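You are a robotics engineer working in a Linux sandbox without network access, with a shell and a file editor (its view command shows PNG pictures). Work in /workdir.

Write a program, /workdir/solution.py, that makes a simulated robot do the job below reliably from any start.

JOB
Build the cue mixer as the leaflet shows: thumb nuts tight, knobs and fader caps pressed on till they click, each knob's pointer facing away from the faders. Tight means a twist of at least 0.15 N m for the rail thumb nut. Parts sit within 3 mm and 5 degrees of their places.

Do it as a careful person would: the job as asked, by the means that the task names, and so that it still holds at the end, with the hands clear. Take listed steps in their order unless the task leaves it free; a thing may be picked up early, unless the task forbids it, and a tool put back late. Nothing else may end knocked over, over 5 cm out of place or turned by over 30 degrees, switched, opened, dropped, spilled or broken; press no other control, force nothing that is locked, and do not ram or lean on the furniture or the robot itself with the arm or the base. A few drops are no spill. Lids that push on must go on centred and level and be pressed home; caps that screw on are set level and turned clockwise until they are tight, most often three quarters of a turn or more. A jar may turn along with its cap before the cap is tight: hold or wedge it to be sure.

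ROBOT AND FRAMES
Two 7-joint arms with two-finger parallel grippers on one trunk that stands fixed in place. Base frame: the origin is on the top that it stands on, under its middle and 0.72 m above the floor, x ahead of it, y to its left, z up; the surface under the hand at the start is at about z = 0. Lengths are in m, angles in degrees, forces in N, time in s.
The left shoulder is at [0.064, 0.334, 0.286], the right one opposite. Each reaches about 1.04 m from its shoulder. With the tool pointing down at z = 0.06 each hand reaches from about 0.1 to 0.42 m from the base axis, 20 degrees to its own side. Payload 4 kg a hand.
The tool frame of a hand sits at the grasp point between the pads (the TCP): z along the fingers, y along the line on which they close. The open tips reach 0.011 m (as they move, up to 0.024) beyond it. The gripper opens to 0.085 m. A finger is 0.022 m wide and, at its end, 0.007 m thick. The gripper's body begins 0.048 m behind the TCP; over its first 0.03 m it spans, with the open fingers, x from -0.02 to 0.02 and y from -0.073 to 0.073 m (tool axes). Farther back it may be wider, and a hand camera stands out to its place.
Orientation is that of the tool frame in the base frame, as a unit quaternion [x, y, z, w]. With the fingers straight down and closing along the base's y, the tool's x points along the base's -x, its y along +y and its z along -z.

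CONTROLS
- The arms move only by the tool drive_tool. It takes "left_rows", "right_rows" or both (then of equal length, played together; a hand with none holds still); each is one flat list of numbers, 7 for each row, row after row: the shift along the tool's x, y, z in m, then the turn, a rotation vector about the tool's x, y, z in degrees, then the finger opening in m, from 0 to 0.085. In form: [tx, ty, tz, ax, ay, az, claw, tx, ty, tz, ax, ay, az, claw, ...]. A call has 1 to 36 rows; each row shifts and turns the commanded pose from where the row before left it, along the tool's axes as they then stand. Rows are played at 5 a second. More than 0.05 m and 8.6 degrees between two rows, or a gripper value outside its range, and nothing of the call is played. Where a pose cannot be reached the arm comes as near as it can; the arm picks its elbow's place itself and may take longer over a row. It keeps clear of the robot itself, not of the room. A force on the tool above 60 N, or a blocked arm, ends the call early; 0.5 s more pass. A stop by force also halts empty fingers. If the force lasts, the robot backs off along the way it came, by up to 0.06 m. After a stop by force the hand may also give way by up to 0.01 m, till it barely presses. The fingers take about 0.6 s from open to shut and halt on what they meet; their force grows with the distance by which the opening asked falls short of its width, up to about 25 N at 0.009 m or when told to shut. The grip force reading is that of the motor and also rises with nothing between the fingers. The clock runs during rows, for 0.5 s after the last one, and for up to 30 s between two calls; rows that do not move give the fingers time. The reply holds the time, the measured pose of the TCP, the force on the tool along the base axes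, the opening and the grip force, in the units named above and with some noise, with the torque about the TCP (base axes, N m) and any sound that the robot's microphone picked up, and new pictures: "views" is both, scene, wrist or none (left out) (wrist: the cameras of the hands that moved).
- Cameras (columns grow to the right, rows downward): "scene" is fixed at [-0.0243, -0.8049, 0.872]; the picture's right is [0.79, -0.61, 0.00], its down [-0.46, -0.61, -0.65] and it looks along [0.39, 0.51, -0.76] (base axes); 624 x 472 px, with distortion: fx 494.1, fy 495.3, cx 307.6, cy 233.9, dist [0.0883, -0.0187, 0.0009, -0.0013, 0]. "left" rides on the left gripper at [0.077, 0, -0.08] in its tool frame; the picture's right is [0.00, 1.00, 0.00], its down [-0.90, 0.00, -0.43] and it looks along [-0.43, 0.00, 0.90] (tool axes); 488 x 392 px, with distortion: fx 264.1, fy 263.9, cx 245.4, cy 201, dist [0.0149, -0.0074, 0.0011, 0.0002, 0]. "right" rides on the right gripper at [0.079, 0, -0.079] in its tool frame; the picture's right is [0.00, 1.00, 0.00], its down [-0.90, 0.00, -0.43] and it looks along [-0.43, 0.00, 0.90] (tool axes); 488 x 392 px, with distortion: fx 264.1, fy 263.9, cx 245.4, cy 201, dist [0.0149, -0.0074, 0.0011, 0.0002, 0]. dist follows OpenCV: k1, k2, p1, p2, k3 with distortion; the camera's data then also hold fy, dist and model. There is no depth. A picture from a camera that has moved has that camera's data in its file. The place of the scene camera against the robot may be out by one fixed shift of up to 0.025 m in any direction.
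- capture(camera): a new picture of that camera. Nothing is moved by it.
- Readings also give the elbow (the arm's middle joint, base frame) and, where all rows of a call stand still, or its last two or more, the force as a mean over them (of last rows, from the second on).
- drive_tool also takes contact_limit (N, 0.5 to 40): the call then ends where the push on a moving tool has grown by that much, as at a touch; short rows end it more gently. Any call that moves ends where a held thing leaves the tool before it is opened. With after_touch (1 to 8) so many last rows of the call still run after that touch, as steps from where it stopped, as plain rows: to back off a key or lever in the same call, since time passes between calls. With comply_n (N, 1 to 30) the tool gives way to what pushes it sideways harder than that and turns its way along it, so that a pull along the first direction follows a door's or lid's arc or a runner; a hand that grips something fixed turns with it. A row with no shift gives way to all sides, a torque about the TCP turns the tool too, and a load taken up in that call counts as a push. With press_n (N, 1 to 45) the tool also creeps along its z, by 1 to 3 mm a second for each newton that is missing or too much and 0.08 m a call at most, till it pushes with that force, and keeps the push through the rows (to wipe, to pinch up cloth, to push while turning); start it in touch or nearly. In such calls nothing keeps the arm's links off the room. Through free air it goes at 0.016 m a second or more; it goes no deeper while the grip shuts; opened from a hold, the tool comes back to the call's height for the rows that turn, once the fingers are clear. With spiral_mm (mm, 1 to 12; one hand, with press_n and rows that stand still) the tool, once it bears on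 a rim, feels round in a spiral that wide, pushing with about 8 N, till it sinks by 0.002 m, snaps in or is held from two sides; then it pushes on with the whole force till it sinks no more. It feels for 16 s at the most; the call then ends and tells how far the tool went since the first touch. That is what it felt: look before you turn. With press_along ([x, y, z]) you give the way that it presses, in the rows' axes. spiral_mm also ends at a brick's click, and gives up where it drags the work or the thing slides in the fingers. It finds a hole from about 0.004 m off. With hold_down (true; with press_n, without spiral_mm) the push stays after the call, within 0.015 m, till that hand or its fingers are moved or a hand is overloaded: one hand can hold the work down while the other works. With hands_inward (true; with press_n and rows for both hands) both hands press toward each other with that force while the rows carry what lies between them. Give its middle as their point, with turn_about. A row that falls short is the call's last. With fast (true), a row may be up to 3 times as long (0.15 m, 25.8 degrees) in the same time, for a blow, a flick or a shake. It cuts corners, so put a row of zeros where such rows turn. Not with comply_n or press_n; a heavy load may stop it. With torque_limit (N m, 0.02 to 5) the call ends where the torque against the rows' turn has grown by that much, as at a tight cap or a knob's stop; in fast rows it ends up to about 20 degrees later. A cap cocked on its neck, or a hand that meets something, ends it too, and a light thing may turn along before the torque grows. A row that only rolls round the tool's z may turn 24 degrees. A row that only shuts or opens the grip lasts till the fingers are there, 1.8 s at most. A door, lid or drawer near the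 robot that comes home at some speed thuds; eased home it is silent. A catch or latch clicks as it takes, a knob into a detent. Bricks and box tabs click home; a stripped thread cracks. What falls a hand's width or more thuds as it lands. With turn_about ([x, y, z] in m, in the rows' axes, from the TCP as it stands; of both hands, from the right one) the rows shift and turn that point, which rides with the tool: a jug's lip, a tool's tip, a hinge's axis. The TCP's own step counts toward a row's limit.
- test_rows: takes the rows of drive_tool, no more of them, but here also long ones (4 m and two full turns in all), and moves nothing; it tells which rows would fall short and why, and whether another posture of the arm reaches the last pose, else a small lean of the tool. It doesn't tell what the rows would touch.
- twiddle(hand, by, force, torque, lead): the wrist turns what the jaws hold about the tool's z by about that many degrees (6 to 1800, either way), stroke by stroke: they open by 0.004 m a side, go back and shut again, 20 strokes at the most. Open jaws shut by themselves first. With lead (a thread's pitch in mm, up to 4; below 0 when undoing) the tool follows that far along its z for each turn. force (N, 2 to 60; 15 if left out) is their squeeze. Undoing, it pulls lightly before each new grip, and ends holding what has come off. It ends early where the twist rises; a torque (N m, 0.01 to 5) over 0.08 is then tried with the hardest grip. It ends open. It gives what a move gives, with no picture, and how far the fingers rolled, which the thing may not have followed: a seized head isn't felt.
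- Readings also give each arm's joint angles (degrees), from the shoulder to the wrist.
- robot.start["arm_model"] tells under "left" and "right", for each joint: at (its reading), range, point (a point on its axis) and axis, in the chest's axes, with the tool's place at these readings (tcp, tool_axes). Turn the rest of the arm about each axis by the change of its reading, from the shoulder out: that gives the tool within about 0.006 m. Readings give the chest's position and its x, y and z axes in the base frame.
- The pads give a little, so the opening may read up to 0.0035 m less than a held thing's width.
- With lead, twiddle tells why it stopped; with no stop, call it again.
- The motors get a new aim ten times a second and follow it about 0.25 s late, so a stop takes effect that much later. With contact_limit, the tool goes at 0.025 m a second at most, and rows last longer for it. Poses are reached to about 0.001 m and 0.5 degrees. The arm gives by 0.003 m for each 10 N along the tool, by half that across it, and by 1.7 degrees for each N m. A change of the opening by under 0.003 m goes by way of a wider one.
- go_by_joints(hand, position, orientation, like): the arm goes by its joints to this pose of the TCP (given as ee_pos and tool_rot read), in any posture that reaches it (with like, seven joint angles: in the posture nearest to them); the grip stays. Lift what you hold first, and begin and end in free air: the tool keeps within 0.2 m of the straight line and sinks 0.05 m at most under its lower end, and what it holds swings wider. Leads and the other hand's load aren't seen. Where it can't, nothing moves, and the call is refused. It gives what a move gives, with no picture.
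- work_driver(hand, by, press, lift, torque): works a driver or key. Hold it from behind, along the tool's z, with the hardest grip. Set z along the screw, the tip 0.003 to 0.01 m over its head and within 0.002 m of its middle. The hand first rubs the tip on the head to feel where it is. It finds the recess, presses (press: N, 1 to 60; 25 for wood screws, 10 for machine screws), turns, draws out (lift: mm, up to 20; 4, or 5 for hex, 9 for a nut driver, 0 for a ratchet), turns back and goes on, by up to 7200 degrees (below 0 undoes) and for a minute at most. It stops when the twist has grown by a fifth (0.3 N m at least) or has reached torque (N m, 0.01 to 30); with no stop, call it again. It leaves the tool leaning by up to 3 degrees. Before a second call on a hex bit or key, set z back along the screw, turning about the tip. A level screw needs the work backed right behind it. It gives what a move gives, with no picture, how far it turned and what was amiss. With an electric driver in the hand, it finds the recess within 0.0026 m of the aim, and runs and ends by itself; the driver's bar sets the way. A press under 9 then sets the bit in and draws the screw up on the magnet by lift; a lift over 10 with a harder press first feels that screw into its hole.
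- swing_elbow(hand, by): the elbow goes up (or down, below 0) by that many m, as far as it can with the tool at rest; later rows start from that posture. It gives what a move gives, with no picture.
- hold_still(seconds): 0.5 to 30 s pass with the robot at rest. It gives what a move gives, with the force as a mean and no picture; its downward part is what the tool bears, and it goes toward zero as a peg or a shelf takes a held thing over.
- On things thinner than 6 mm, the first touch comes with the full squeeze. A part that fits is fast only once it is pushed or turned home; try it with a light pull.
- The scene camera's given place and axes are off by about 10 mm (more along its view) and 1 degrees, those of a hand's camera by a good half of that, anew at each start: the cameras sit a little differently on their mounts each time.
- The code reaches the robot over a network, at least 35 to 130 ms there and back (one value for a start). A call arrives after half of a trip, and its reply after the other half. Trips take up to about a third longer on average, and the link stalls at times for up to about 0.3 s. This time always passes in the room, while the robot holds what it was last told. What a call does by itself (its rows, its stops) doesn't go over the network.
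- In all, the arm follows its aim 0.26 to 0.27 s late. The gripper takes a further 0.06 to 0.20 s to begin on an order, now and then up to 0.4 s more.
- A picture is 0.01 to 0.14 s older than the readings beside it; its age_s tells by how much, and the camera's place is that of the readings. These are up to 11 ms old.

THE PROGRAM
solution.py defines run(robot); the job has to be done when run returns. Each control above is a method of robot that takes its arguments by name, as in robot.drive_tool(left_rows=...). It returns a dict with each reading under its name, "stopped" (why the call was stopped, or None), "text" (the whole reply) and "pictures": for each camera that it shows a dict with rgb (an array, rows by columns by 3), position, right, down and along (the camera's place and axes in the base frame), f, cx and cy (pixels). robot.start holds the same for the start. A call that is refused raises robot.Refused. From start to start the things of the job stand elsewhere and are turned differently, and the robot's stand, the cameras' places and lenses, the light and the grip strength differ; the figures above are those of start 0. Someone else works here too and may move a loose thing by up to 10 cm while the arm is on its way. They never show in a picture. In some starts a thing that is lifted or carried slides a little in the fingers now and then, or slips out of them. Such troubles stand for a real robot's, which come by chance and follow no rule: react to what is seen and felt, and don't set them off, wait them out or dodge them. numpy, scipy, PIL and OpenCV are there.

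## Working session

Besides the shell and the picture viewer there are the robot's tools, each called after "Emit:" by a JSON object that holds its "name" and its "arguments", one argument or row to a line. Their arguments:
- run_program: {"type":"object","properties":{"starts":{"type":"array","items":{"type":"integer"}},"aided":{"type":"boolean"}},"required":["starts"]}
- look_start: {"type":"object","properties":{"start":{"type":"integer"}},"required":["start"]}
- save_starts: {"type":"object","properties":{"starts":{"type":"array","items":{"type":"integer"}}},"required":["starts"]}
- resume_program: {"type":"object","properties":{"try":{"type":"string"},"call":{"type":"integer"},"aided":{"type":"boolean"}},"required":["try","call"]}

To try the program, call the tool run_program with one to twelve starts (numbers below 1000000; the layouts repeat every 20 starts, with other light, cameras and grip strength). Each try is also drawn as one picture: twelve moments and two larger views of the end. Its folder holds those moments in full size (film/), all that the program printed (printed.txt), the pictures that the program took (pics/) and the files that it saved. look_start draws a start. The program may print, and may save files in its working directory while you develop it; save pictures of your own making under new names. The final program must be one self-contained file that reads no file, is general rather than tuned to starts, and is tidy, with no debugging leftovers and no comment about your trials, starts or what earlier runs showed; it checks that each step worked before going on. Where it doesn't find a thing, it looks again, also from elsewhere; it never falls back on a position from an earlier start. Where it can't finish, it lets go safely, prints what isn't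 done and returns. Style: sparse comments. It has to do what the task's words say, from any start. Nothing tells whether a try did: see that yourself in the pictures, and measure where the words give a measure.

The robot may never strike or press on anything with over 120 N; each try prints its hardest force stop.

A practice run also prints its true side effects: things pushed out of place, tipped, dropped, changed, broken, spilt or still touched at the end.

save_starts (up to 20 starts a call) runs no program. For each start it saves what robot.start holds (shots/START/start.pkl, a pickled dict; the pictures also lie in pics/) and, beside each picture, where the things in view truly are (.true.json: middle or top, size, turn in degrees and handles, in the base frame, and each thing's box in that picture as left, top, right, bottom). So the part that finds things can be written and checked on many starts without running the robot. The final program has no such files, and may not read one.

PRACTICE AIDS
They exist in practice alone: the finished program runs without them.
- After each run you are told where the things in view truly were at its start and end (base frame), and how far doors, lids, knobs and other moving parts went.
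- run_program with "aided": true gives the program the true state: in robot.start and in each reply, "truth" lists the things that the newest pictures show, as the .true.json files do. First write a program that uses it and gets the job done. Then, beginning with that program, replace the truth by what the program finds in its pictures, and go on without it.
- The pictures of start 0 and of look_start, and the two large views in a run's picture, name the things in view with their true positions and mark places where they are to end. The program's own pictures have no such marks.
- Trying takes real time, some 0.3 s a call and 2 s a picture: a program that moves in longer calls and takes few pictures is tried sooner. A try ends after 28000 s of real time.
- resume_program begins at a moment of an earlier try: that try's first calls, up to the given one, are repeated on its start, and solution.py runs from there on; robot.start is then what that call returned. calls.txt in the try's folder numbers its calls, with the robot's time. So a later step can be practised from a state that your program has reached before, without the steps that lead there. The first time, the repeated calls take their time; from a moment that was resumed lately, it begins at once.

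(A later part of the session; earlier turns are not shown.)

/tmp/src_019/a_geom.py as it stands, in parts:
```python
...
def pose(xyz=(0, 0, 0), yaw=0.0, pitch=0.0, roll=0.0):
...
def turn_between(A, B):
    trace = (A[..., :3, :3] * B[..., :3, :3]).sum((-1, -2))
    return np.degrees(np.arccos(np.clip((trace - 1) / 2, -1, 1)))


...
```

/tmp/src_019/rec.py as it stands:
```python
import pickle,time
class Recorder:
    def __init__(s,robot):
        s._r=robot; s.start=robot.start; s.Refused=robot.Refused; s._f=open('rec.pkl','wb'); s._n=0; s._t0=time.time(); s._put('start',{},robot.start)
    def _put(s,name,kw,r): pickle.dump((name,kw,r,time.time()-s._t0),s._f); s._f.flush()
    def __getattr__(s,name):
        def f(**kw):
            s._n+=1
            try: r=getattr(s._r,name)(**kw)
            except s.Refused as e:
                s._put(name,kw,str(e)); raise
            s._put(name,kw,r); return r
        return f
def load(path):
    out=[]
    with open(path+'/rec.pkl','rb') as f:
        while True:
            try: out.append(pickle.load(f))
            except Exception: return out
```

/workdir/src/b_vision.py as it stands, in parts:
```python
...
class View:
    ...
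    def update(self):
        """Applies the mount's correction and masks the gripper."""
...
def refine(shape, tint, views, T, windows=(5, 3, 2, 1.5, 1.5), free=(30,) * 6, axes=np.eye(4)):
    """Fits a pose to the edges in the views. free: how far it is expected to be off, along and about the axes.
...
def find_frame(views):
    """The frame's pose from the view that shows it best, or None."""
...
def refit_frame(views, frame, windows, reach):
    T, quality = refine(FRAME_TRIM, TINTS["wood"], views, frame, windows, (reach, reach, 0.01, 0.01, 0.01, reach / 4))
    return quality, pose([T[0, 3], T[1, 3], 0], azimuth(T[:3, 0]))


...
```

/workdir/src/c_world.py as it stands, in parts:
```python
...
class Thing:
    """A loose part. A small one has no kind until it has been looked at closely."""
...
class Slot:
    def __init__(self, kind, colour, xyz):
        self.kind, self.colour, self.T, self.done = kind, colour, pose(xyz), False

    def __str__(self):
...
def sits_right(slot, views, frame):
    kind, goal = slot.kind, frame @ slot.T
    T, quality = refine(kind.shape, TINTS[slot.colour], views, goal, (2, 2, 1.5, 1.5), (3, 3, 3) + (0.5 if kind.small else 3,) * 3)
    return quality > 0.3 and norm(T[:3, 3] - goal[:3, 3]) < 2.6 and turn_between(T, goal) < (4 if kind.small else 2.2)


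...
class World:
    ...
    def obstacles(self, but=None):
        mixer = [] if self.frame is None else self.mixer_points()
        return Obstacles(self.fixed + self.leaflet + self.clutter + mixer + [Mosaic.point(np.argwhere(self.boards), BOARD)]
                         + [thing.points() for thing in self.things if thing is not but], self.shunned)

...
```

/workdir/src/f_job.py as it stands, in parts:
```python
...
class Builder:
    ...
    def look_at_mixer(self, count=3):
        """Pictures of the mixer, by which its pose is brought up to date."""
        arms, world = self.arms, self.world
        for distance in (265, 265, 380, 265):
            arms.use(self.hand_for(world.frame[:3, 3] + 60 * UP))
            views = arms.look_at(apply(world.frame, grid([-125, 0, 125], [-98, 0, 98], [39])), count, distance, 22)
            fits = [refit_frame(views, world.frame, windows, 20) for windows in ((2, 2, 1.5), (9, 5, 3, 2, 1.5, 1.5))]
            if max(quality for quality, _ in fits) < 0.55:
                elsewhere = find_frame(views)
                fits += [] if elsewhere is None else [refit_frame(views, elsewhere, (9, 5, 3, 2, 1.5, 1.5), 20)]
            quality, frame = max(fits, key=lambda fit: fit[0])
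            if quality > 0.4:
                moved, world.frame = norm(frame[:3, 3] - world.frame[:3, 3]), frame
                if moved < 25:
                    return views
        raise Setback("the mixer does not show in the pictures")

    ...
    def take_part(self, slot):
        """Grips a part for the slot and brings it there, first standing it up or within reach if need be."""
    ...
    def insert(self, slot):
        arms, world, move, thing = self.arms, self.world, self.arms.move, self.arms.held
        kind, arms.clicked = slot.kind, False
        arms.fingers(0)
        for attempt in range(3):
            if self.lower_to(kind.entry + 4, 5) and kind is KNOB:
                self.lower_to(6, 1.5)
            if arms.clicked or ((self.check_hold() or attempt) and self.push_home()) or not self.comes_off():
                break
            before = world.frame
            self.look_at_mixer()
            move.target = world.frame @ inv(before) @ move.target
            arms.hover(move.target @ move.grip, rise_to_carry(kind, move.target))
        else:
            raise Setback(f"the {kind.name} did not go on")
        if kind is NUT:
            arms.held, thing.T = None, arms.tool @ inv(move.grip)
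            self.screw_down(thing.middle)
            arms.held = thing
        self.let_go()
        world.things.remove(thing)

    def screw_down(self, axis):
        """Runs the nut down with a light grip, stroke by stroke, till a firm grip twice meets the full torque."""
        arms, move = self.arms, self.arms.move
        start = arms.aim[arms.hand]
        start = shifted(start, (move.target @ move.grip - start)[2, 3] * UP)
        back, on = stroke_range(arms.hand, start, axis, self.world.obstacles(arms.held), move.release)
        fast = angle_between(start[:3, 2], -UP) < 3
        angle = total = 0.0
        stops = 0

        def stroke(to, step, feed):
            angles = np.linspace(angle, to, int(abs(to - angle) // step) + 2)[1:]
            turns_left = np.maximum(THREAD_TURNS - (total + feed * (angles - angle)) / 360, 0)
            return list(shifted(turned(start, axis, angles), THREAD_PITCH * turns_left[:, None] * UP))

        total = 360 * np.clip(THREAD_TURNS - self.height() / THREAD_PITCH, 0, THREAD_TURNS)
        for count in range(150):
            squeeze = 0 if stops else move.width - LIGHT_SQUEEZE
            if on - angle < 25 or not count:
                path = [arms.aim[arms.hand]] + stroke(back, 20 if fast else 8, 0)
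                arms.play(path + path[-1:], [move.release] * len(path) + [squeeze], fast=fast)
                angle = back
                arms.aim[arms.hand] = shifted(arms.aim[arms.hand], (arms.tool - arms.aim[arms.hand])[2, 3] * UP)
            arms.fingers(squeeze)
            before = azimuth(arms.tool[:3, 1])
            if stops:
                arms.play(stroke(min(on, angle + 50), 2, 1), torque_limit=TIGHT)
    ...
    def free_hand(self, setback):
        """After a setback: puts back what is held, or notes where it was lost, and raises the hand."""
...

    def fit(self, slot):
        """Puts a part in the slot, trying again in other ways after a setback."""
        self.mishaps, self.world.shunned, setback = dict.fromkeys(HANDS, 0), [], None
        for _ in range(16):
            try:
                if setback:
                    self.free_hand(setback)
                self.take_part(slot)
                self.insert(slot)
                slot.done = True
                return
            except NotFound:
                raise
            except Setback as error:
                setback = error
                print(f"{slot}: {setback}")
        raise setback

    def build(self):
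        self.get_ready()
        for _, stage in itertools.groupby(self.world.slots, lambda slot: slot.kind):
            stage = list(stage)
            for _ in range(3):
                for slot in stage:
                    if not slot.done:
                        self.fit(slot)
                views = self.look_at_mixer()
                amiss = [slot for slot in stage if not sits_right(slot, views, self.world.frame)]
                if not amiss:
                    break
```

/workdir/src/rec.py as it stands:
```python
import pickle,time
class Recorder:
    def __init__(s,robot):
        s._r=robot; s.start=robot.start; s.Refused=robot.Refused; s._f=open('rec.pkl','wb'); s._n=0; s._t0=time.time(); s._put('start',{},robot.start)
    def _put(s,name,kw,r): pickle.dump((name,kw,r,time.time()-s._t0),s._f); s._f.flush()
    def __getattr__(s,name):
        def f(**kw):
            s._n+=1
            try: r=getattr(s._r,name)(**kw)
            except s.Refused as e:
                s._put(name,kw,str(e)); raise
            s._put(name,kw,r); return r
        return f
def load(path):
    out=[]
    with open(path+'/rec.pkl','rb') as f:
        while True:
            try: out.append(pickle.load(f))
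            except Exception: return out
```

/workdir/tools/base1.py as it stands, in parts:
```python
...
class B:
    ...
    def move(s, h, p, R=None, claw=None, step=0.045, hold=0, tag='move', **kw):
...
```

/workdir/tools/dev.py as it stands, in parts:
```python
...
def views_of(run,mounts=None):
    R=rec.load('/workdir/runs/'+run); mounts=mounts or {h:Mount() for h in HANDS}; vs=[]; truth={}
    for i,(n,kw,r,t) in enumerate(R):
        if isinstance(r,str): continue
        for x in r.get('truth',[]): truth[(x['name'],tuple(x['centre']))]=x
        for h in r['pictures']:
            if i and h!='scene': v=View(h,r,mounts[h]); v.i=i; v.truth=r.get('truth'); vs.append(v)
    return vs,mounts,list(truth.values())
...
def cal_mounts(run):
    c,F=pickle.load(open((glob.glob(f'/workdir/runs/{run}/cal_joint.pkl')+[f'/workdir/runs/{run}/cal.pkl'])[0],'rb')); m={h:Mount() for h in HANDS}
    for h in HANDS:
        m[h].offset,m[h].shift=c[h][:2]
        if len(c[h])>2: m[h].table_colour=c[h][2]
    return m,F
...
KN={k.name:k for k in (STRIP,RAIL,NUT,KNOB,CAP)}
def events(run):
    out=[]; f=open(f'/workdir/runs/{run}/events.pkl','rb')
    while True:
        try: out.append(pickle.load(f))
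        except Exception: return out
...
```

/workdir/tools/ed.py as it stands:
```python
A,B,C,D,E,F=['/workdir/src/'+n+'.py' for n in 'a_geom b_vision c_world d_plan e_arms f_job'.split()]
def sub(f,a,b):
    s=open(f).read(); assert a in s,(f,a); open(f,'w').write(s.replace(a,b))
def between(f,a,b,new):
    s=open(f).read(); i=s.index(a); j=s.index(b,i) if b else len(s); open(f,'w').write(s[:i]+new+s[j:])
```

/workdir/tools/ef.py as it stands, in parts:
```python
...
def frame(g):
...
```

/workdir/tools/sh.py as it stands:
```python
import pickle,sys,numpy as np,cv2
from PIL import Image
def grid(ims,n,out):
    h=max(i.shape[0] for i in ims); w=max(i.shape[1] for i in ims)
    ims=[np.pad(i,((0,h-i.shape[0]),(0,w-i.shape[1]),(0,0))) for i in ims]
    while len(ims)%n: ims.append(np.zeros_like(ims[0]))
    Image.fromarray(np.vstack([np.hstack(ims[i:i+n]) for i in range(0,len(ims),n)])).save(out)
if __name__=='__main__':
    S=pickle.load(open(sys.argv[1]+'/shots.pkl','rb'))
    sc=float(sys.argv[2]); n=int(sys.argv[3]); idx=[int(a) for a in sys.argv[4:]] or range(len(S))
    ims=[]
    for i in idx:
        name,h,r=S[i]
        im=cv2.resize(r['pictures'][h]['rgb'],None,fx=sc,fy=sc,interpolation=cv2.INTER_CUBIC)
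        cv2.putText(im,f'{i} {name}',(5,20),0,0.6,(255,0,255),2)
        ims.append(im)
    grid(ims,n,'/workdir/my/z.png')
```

```bash
cd /workdir && cat > /tmp/e4.py <<'EOF'
exec(open('tools/ed.py').read())
sub(F,'if on - angle < 25 or not count:','if on - angle < 25:')
sub(F,'for count in range(150):','for _ in range(150):')
sub(F,'self.screw_down(thing.middle)','self.screw_down(thing)')
sub(F,'def screw_down(self, axis):','def screw_down(self, nut):')
sub(F,'''        start = arms.aim[arms.hand]
        start = shifted''','''        start, axis = arms.aim[arms.hand], nut.middle
        start = shifted''')
sub(F,'self.world.obstacles(arms.held), move.release)','self.world.obstacles(nut), move.release)')
sub(F,'''count, distance, 22)
''','''count, distance, 22)
            if not views:
                continue
''')
between(F,'    def fit(self',None,'''    def fit(self, slot):
        self.take_part(slot)
        self.insert(slot)
        slot.done = True

    def persist(self, step, *arguments):
        """Tries a step again, in other ways, after each setback."""
        self.mishaps, self.world.shunned, setback = dict.fromkeys(HANDS, 0), [], None
        for _ in range(16):
            try:
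                if setback:
                    self.free_hand(setback)
                return step(*arguments)
            except NotFound:
                raise
            except Setback as error:
                setback = error
                print(f"Trying again: {setback}")
        raise setback

    def build(self):
        world = self.world
        self.persist(self.get_ready)
        for _, stage in itertools.groupby(world.slots, lambda slot: slot.kind):
            stage = list(stage)
            for checks_left in (2, 1, 0):
                for slot in stage:
                    if not slot.done:
                        self.persist(self.fit, slot)
                views = self.persist(self.look_at_mixer)
                for slot in stage:
                    slot.doubtful = not sits_right(slot, views, world.frame)
                    if slot.doubtful and checks_left:
                        slot.done = False
                        world.things.append(Thing(slot.kind, slot.colour, world.frame @ slot.T))
                if all(slot.done for slot in stage):
                    break

    def give_up(self, setback):
        print(f"Stopped: {setback}")
        for _ in range(3):
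            try:
                return self.free_hand(setback)
            except Setback as error:
                setback = error


def run(robot):
    builder = Builder(robot)
    try:
        builder.build()
    except Setback as setback:
        builder.give_up(setback)
    left = [str(slot) for slot in builder.world.slots if slot.doubtful or not slot.done]
    print("Not done: " + "; ".join(left) if left else "The mixer is built.")
''')
sub(C,'''        self.kind, self.colour, self.T, self.done = kind, colour, pose(xyz), False
''','''        self.kind, self.colour, self.T = kind, colour, pose(xyz)
        self.done = self.doubtful = False
''')
EOF
python3 /tmp/e4.py
cat >> tools/dev.py <<'EOF'
def world_of(path):
    d,M,*_=pickle.load(open(path,'rb')); W=World()
    for s,(T,done) in zip(W.slots,d.pop('slots')): s.T,s.done=T,done
    for t in d.pop('things'):
        th=Thing(None,None,None); th.__dict__.update(t,kind=KN.get(t['kind'])); W.things.append(th)
    W.__dict__.update(d); return W
def states(run): return sorted((int(f.split('state')[-1][:-4]),f) for f in glob.glob(f'/workdir/runs/{run}/state*.pkl'))
EOF
cat > /tmp/m1.py <<'EOF'
import sys; sys.path.insert(0,'/workdir/tools')
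from dev import *
for run in sys.argv[1:]:
    m,F=cal_mounts(run); vs,m,tr=views_of(run,m)
    for e in events(run):
        if e['tag']!='mixer': continue
        V=[v for v in vs if v.i>e['n']][:3]; W=world_of([f for n,f in states(run) if n<=e['n']][-1])
        fits=[refit_frame(V,W.frame,w,20) for w in ((2,2,1.5),(9,5,3,2,1.5,1.5))]; q,W.frame=max(fits,key=lambda f:f[0]); kind=[s for s in W.slots if s.done][-1].kind; o=[]
        t=time.time(); E=find_frame(V); fe=refit_frame(V,E,(9,5,3,2,1.5,1.5),20) if E is not None else None
        for s in W.slots:
            if s.kind is kind or (s.kind.small and not s.done and sits_right(s,V,W.frame)):
                g=W.frame@s.T; T,qq=refine(s.kind.shape,TINTS[s.colour],V,g,(2,2,1.5,1.5),(3,3,3)+(.5 if s.kind.small else 3,)*3)
                o.append(f"{'' if s.done==sits_right(s,V,W.frame) else '!!'+s.kind.name}{qq:.2f}/{norm(T[:3,3]-g[:3,3]):.1f}/{turn_between(T,g):.1f}")
        print(run[-2:],kind.name,'frame q %.2f %.2f'%(fits[0][0],fits[1][0]),'found',fe and norm(fe[1][:3,3]-W.frame[:3,3]).round(1),*o)
EOF
python3 /tmp/m1.py 019_start41 019_start42 019_start43 019_start44
```

```text
41 strip frame q 0.80 0.80 found 0.0 0.94/1.3/0.2 !!strip0.58/1.6/3.1 0.89/1.2/1.7 !!strip0.85/1.9/7.5
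41 rail frame q 0.69 0.69 found 0.0 !!rail0.88/0.9/2.6 !!rail0.83/1.1/2.3
41 thumb nut frame q 0.67 0.66 found 0.0 0.71/0.3/0.1 0.78/0.9/0.3 0.54/0.6/0.1 0.73/0.3/0.1
41 knob frame q 0.73 0.74 found 0.0 0.87/1.1/0.2 0.78/1.4/0.2 0.79/1.4/0.1 0.83/1.0/0.2 0.82/1.3/0.2 0.83/1.4/0.1
41 fader cap frame q 0.67 0.67 found 16.7 0.89/1.0/0.2 0.86/0.9/0.4 0.85/1.0/0.0 0.91/1.1/0.2
42 strip frame q 0.93 0.93 found 0.0 0.96/0.6/0.4 !!strip0.72/0.5/4.5 0.84/0.6/0.2 !!strip0.78/0.7/3.2
42 rail frame q 0.84 0.84 found 0.0 !!rail0.87/1.0/3.1 !!rail0.90/0.9/4.4
42 thumb nut frame q 0.68 0.67 found 15.8 0.63/0.4/0.0 0.74/0.3/0.2 0.73/0.4/0.1 0.55/0.2/0.1
42 knob frame q 0.84 0.84 found 11.3 0.88/0.6/0.2 0.79/0.8/0.1 0.18/4.4/0.0 0.88/0.7/0.0 0.85/0.7/0.0 0.13/4.2/0.0
42 fader cap frame q 0.82 0.82 found 0.0 0.88/1.6/0.0 0.13/2.9/0.0 0.92/1.5/0.1 0.88/1.6/0.1
43 strip frame q 0.85 0.85 found 0.0 0.97/0.2/0.8 !!strip0.78/0.8/8.9 0.90/0.9/1.1 !!strip0.91/1.5/4.4
43 rail frame q 0.82 0.81 found 0.0 0.91/0.5/1.9 0.88/0.5/0.2
43 thumb nut frame q 0.80 0.80 found 0.0 0.79/0.7/0.0 0.64/0.6/0.2 0.81/0.8/0.1 0.69/0.6/0.1
43 knob frame q 0.81 0.82 found 0.0 0.93/0.3/0.1 0.85/0.7/0.1 0.91/0.4/0.1 0.93/0.2/0.0 0.87/0.8/0.1 0.93/0.5/0.1
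43 fader cap frame q 0.69 0.65 found 1.5 0.92/1.5/0.2 0.90/1.5/0.1 0.96/1.9/0.2 0.91/2.0/0.3
44 strip frame q 0.85 0.85 found 0.0 0.97/0.9/0.4 !!strip0.71/1.4/5.2 0.91/0.7/1.7 !!strip0.92/0.8/3.4
44 rail frame q 0.74 0.73 found 0.1 0.85/0.6/0.6 0.88/1.0/1.5
```

```bash
cd /workdir && ls -la . src tools data && wc -l src/*.py && cat solution.py && cat src/harness.py src/rec.py
```

```text
.:
total 44
drwxr-xr-x 10 agent agent 4096 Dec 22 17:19 .
drwxr-xr-x 22 root  root  4096 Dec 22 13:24 ..
drwxr-xr-x  2 agent agent 4096 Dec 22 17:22 data
drwxr-xr-x  2 agent agent 4096 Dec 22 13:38 my
drwxr-xr-x  2 agent agent 4096 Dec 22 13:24 pics
drwxr-xr-x 29 agent agent 4096 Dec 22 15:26 runs
drwxr-xr-x 22 agent agent 4096 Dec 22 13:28 shots
-rw-r--r--  1 agent agent  687 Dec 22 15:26 solution.py
drwxr-xr-x  3 agent agent 4096 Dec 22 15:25 src
drwxr-xr-x  3 agent agent 4096 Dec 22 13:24 start0
drwxr-xr-x  3 agent agent 4096 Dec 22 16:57 tools

data:
total 460080
drwxr-xr-x  2 agent agent      4096 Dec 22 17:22 .
drwxr-xr-x 10 agent agent      4096 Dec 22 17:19 ..
-rw-r--r--  1 agent agent 151504234 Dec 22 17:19 d17.pkl
-rw-r--r--  1 agent agent 224561237 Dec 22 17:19 d19.pkl
-rw-r--r--  1 agent agent  95042707 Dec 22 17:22 h19.pkl

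src:
total 124
drwxr-xr-x  3 agent agent  4096 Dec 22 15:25 .
drwxr-xr-x 10 agent agent  4096 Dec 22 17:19 ..
drwxr-xr-x  2 agent agent  4096 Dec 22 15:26 __pycache__
-rw-r--r--  1 agent agent  5188 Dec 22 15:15 a_geom.py
-rw-r--r--  1 agent agent 18078 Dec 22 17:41 b_vision.py
-rw-r--r--  1 agent agent 26565 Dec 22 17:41 c_world.py
-rw-r--r--  1 agent agent 12913 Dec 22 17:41 d_plan.py
-rw-r--r--  1 agent agent  6778 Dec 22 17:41 e_arms.py
-rw-r--r--  1 agent agent 19917 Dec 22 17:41 f_job.py
-rw-r--r--  1 agent agent  4187 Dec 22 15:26 harness.py
-rw-r--r--  1 agent agent   728 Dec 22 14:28 rec.py

tools:
total 92
drwxr-xr-x  3 agent agent 4096 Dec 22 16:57 .
drwxr-xr-x 10 agent agent 4096 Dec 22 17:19 ..
drwxr-xr-x  2 agent agent 4096 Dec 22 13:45 __pycache__
-rw-r--r--  1 agent agent 2738 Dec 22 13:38 ba.py
-rw-r--r--  1 agent agent 1763 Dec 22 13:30 base0.py
-rw-r--r--  1 agent agent 4266 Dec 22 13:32 base1.py
-rw-r--r--  1 agent agent 1687 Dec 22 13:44 base2.py
-rw-r--r--  1 agent agent  646 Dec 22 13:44 c15.py
-rw-r--r--  1 agent agent 5236 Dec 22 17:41 dev.py
-rw-r--r--  1 agent agent  322 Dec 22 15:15 ed.py
-rw-r--r--  1 agent agent 3436 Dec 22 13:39 ef.py
-rw-r--r--  1 agent agent 1752 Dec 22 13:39 fitframe.py
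-rw-r--r--  1 agent agent 1527 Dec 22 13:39 fitframe2.py
-rw-r--r--  1 agent agent 5200 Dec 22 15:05 joint.py
-rw-r--r--  1 agent agent 1290 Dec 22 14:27 lay.py
-rw-r--r--  1 agent agent  633 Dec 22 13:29 mont.py
-rw-r--r--  1 agent agent  821 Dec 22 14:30 pics.py
-rw-r--r--  1 agent agent  818 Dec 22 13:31 sh.py
-rw-r--r--  1 agent agent  609 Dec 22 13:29 tr.py
-rw-r--r--  1 agent agent 1198 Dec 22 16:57 trace.py
  147 src/a_geom.py
  346 src/b_vision.py
  506 src/c_world.py
  255 src/d_plan.py
  155 src/e_arms.py
  428 src/f_job.py
   66 src/harness.py
   19 src/rec.py
 1922 total
import sys; sys.path.insert(0,'/workdir/src')
import harness
from harness import *
own=Builder.screw_down; count=[0]
def screw(b,axis,lowest):
    count[0]+=1; A=b.arms
    if count[0]>1:
        try: own(b,axis,lowest)
        except Setback as e: pass
    if angle_between(A.tool[:3,2],-UP)<3:
        for i in range(3 if count[0]==1 else 1):
            r=A.call('twiddle',hand=A.hand,by=1080 if count[0]==1 else 120,lead=1.0,torque=0.2); log('twiddle',r['stopped'],r.get('fingers rolled'),r.get('strokes'),A.tool[2,3]-lowest)
            if r['stopped']: break
        A.aim[A.hand]=A.tool; A.claw[A.hand]=0
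    elif count[0]==1: own(b,axis,lowest)
Builder.screw_down=screw
run=full
import sys,glob,time,pickle,os,traceback
os.environ['OMP_NUM_THREADS']='1'; os.environ['OPENBLAS_NUM_THREADS']='1'
from rec import Recorder
for f in sorted(glob.glob('/workdir/src/[a-z]_*.py')): exec(compile(open(f).read(),f,'exec'))
cv2.setNumThreads(1)
np.set_printoptions(precision=2,suppress=True,linewidth=250)
LOG=open('log.txt','w'); REC=None; T0=time.time()
def log(*a): print(f'[{REC._n}]',*a,file=LOG,flush=True)
def collect(robot):
    global REC
    REC=robot=Recorder(robot); b=Builder(robot); b.get_ready(); W=b.world
    pickle.dump(({h:(m.offset,m.shift,m.table_colour) for h,m in b.arms.mounts.items()},W.frame),open('cal.pkl','wb'))
    log('ready',time.time()-T0,time.process_time()); out=[]
    for t in sorted(W.things,key=lambda t:t.middle[1]):
        n=REC._n; T=t.T.copy(); k=t.kind and t.kind.name
        try: ok=b.inspect(t,None)
        except Setback as e: log('setback',e); continue
        out.append((k,t.colour,T,n,REC._n,t.certainty)); log(t.colour,ok,t.kind and t.kind.name,t.middle,angle_between(t.T[:3,2],UP).round())
        pickle.dump(out,open('insp.pkl','wb'))
    import resource; print('real',round(time.time()-T0),'cpu',round(time.process_time()),'MB',resource.getrusage(0).ru_maxrss//1000)

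KN={k.name:k for k in (STRIP,RAIL,NUT,KNOB,CAP)}
def dump(b):
    W=b.world; d=dict(W.__dict__); d['things']=[dict(t.__dict__,kind=t.kind and t.kind.name) for t in W.things]; d['slots']=[(s.T,s.done) for s in W.slots]; d.pop('fixed')
    pickle.dump((d,{h:m.__dict__ for h,m in b.arms.mounts.items()},b.arms.claw,b.arms.parked,b.arms.hand),open(f'state{REC._n}.pkl','wb'))
def restore(b,path):
    d,M,b.arms.claw,b.arms.parked,b.arms.hand=pickle.load(open(path,'rb')); W=b.world
    for s,(T,done) in zip(W.slots,d.pop('slots')): s.T,s.done=T,done
    for t in d.pop('things'):
        th=Thing(None,None,None); th.__dict__.update(t,kind=KN.get(t['kind'])); W.things.append(th)
    W.__dict__.update(d); b.surveys=1
    for h in HANDS: b.arms.mounts[h].__dict__.update(M[h])
EV=open('events.pkl','wb')
def event(tag,**k): pickle.dump(dict(k,tag=tag,n=REC._n),EV); EV.flush()
def hook(cls,name,before=None,after=None):
    f=getattr(cls,name)
    def g(self,*a,**k):
        n=REC._n; x=before(self,*a,**k) if before else None
        try: r=f(self,*a,**k)
        except Setback as e: log('  !',name,type(e).__name__,e); raise
        if after: after(self,r,n,x,*a,**k)
        return r
    setattr(cls,name,g)
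def tilt(T): return int(angle_between(T[:3,2],UP).round())
INSP=[]
def _insp(b,r,n,x,t,*a,**k):
    INSP.append((x[0],t.colour,x[1],n,REC._n,t.certainty)); pickle.dump(INSP,open('insp.pkl','wb')); log('inspect',t.colour,r,t.kind and t.kind.name,t.middle.round(),tilt(t.T))
def _pick(b,t,m): log('pick',m.hand,'lean',180-tilt(m.grip),'open',round(m.opening-m.width),'to',m.target[:3,3].round()); event('pick',kind=t.kind.name,colour=t.colour,T=t.T,grip=m.grip,target=m.target,hand=m.hand)
def _ready(b,*a):
    pickle.dump(({h:(m.offset,m.shift,m.table_colour) for h,m in b.arms.mounts.items()},b.world.frame),open('cal.pkl','wb')); log('ready',b.world.frame[:2,3],len(b.world.things)); dump(b)
def _fit(b,r,n,x,s): log('DONE' if s.done else 'FAILED',s,b.arms.reply['time_s'],'real',round(time.time()-T0)); dump(b)
hook(Builder,'inspect',lambda b,t,*a,**k:(t.kind and t.kind.name,t.T.copy()),_insp)
hook(Builder,'pick',_pick); hook(Builder,'get_ready',None,_ready); hook(Builder,'fit',None,_fit)
hook(Builder,'insert',lambda b,s:event('insert',slot=s.T,frame=b.world.frame))
for nm in ('set_down','search_near','survey','recover','screw_down'): hook(Builder,nm,lambda b,*a,nm=nm,**k:log(nm))
hook(Builder,'look_at_mixer',lambda b,*a,**k:event('mixer',frame=b.world.frame),lambda b,*a,**k:log('mixer',b.world.frame[:2,3],azimuth(b.world.frame[:3,0]).round(2)))
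def start(robot):
    global REC
    REC=Recorder(robot); return Builder(REC)
def usage():
    import resource; print('real',round(time.time()-T0),'cpu',round(time.process_time()),'MB',resource.getrusage(0).ru_maxrss//1000)
def full(robot):
    b=start(robot)
    try: b.build()
    except Exception: log(traceback.format_exc()); print(traceback.format_exc()[-400:])
    usage()
import pickle,time
class Recorder:
    def __init__(s,robot):
        s._r=robot; s.start=robot.start; s.Refused=robot.Refused; s._f=open('rec.pkl','wb'); s._n=0; s._t0=time.time(); s._put('start',{},robot.start)
    def _put(s,name,kw,r): pickle.dump((name,kw,r,time.time()-s._t0),s._f); s._f.flush()
    def __getattr__(s,name):
        def f(**kw):
            s._n+=1
            try: r=getattr(s._r,name)(**kw)
            except s.Refused as e:
                s._put(name,kw,str(e)); raise
            s._put(name,kw,r); return r
        return f
def load(path):
    out=[]
    with open(path+'/rec.pkl','rb') as f:
        while True:
            try: out.append(pickle.load(f))
            except Exception: return out
```

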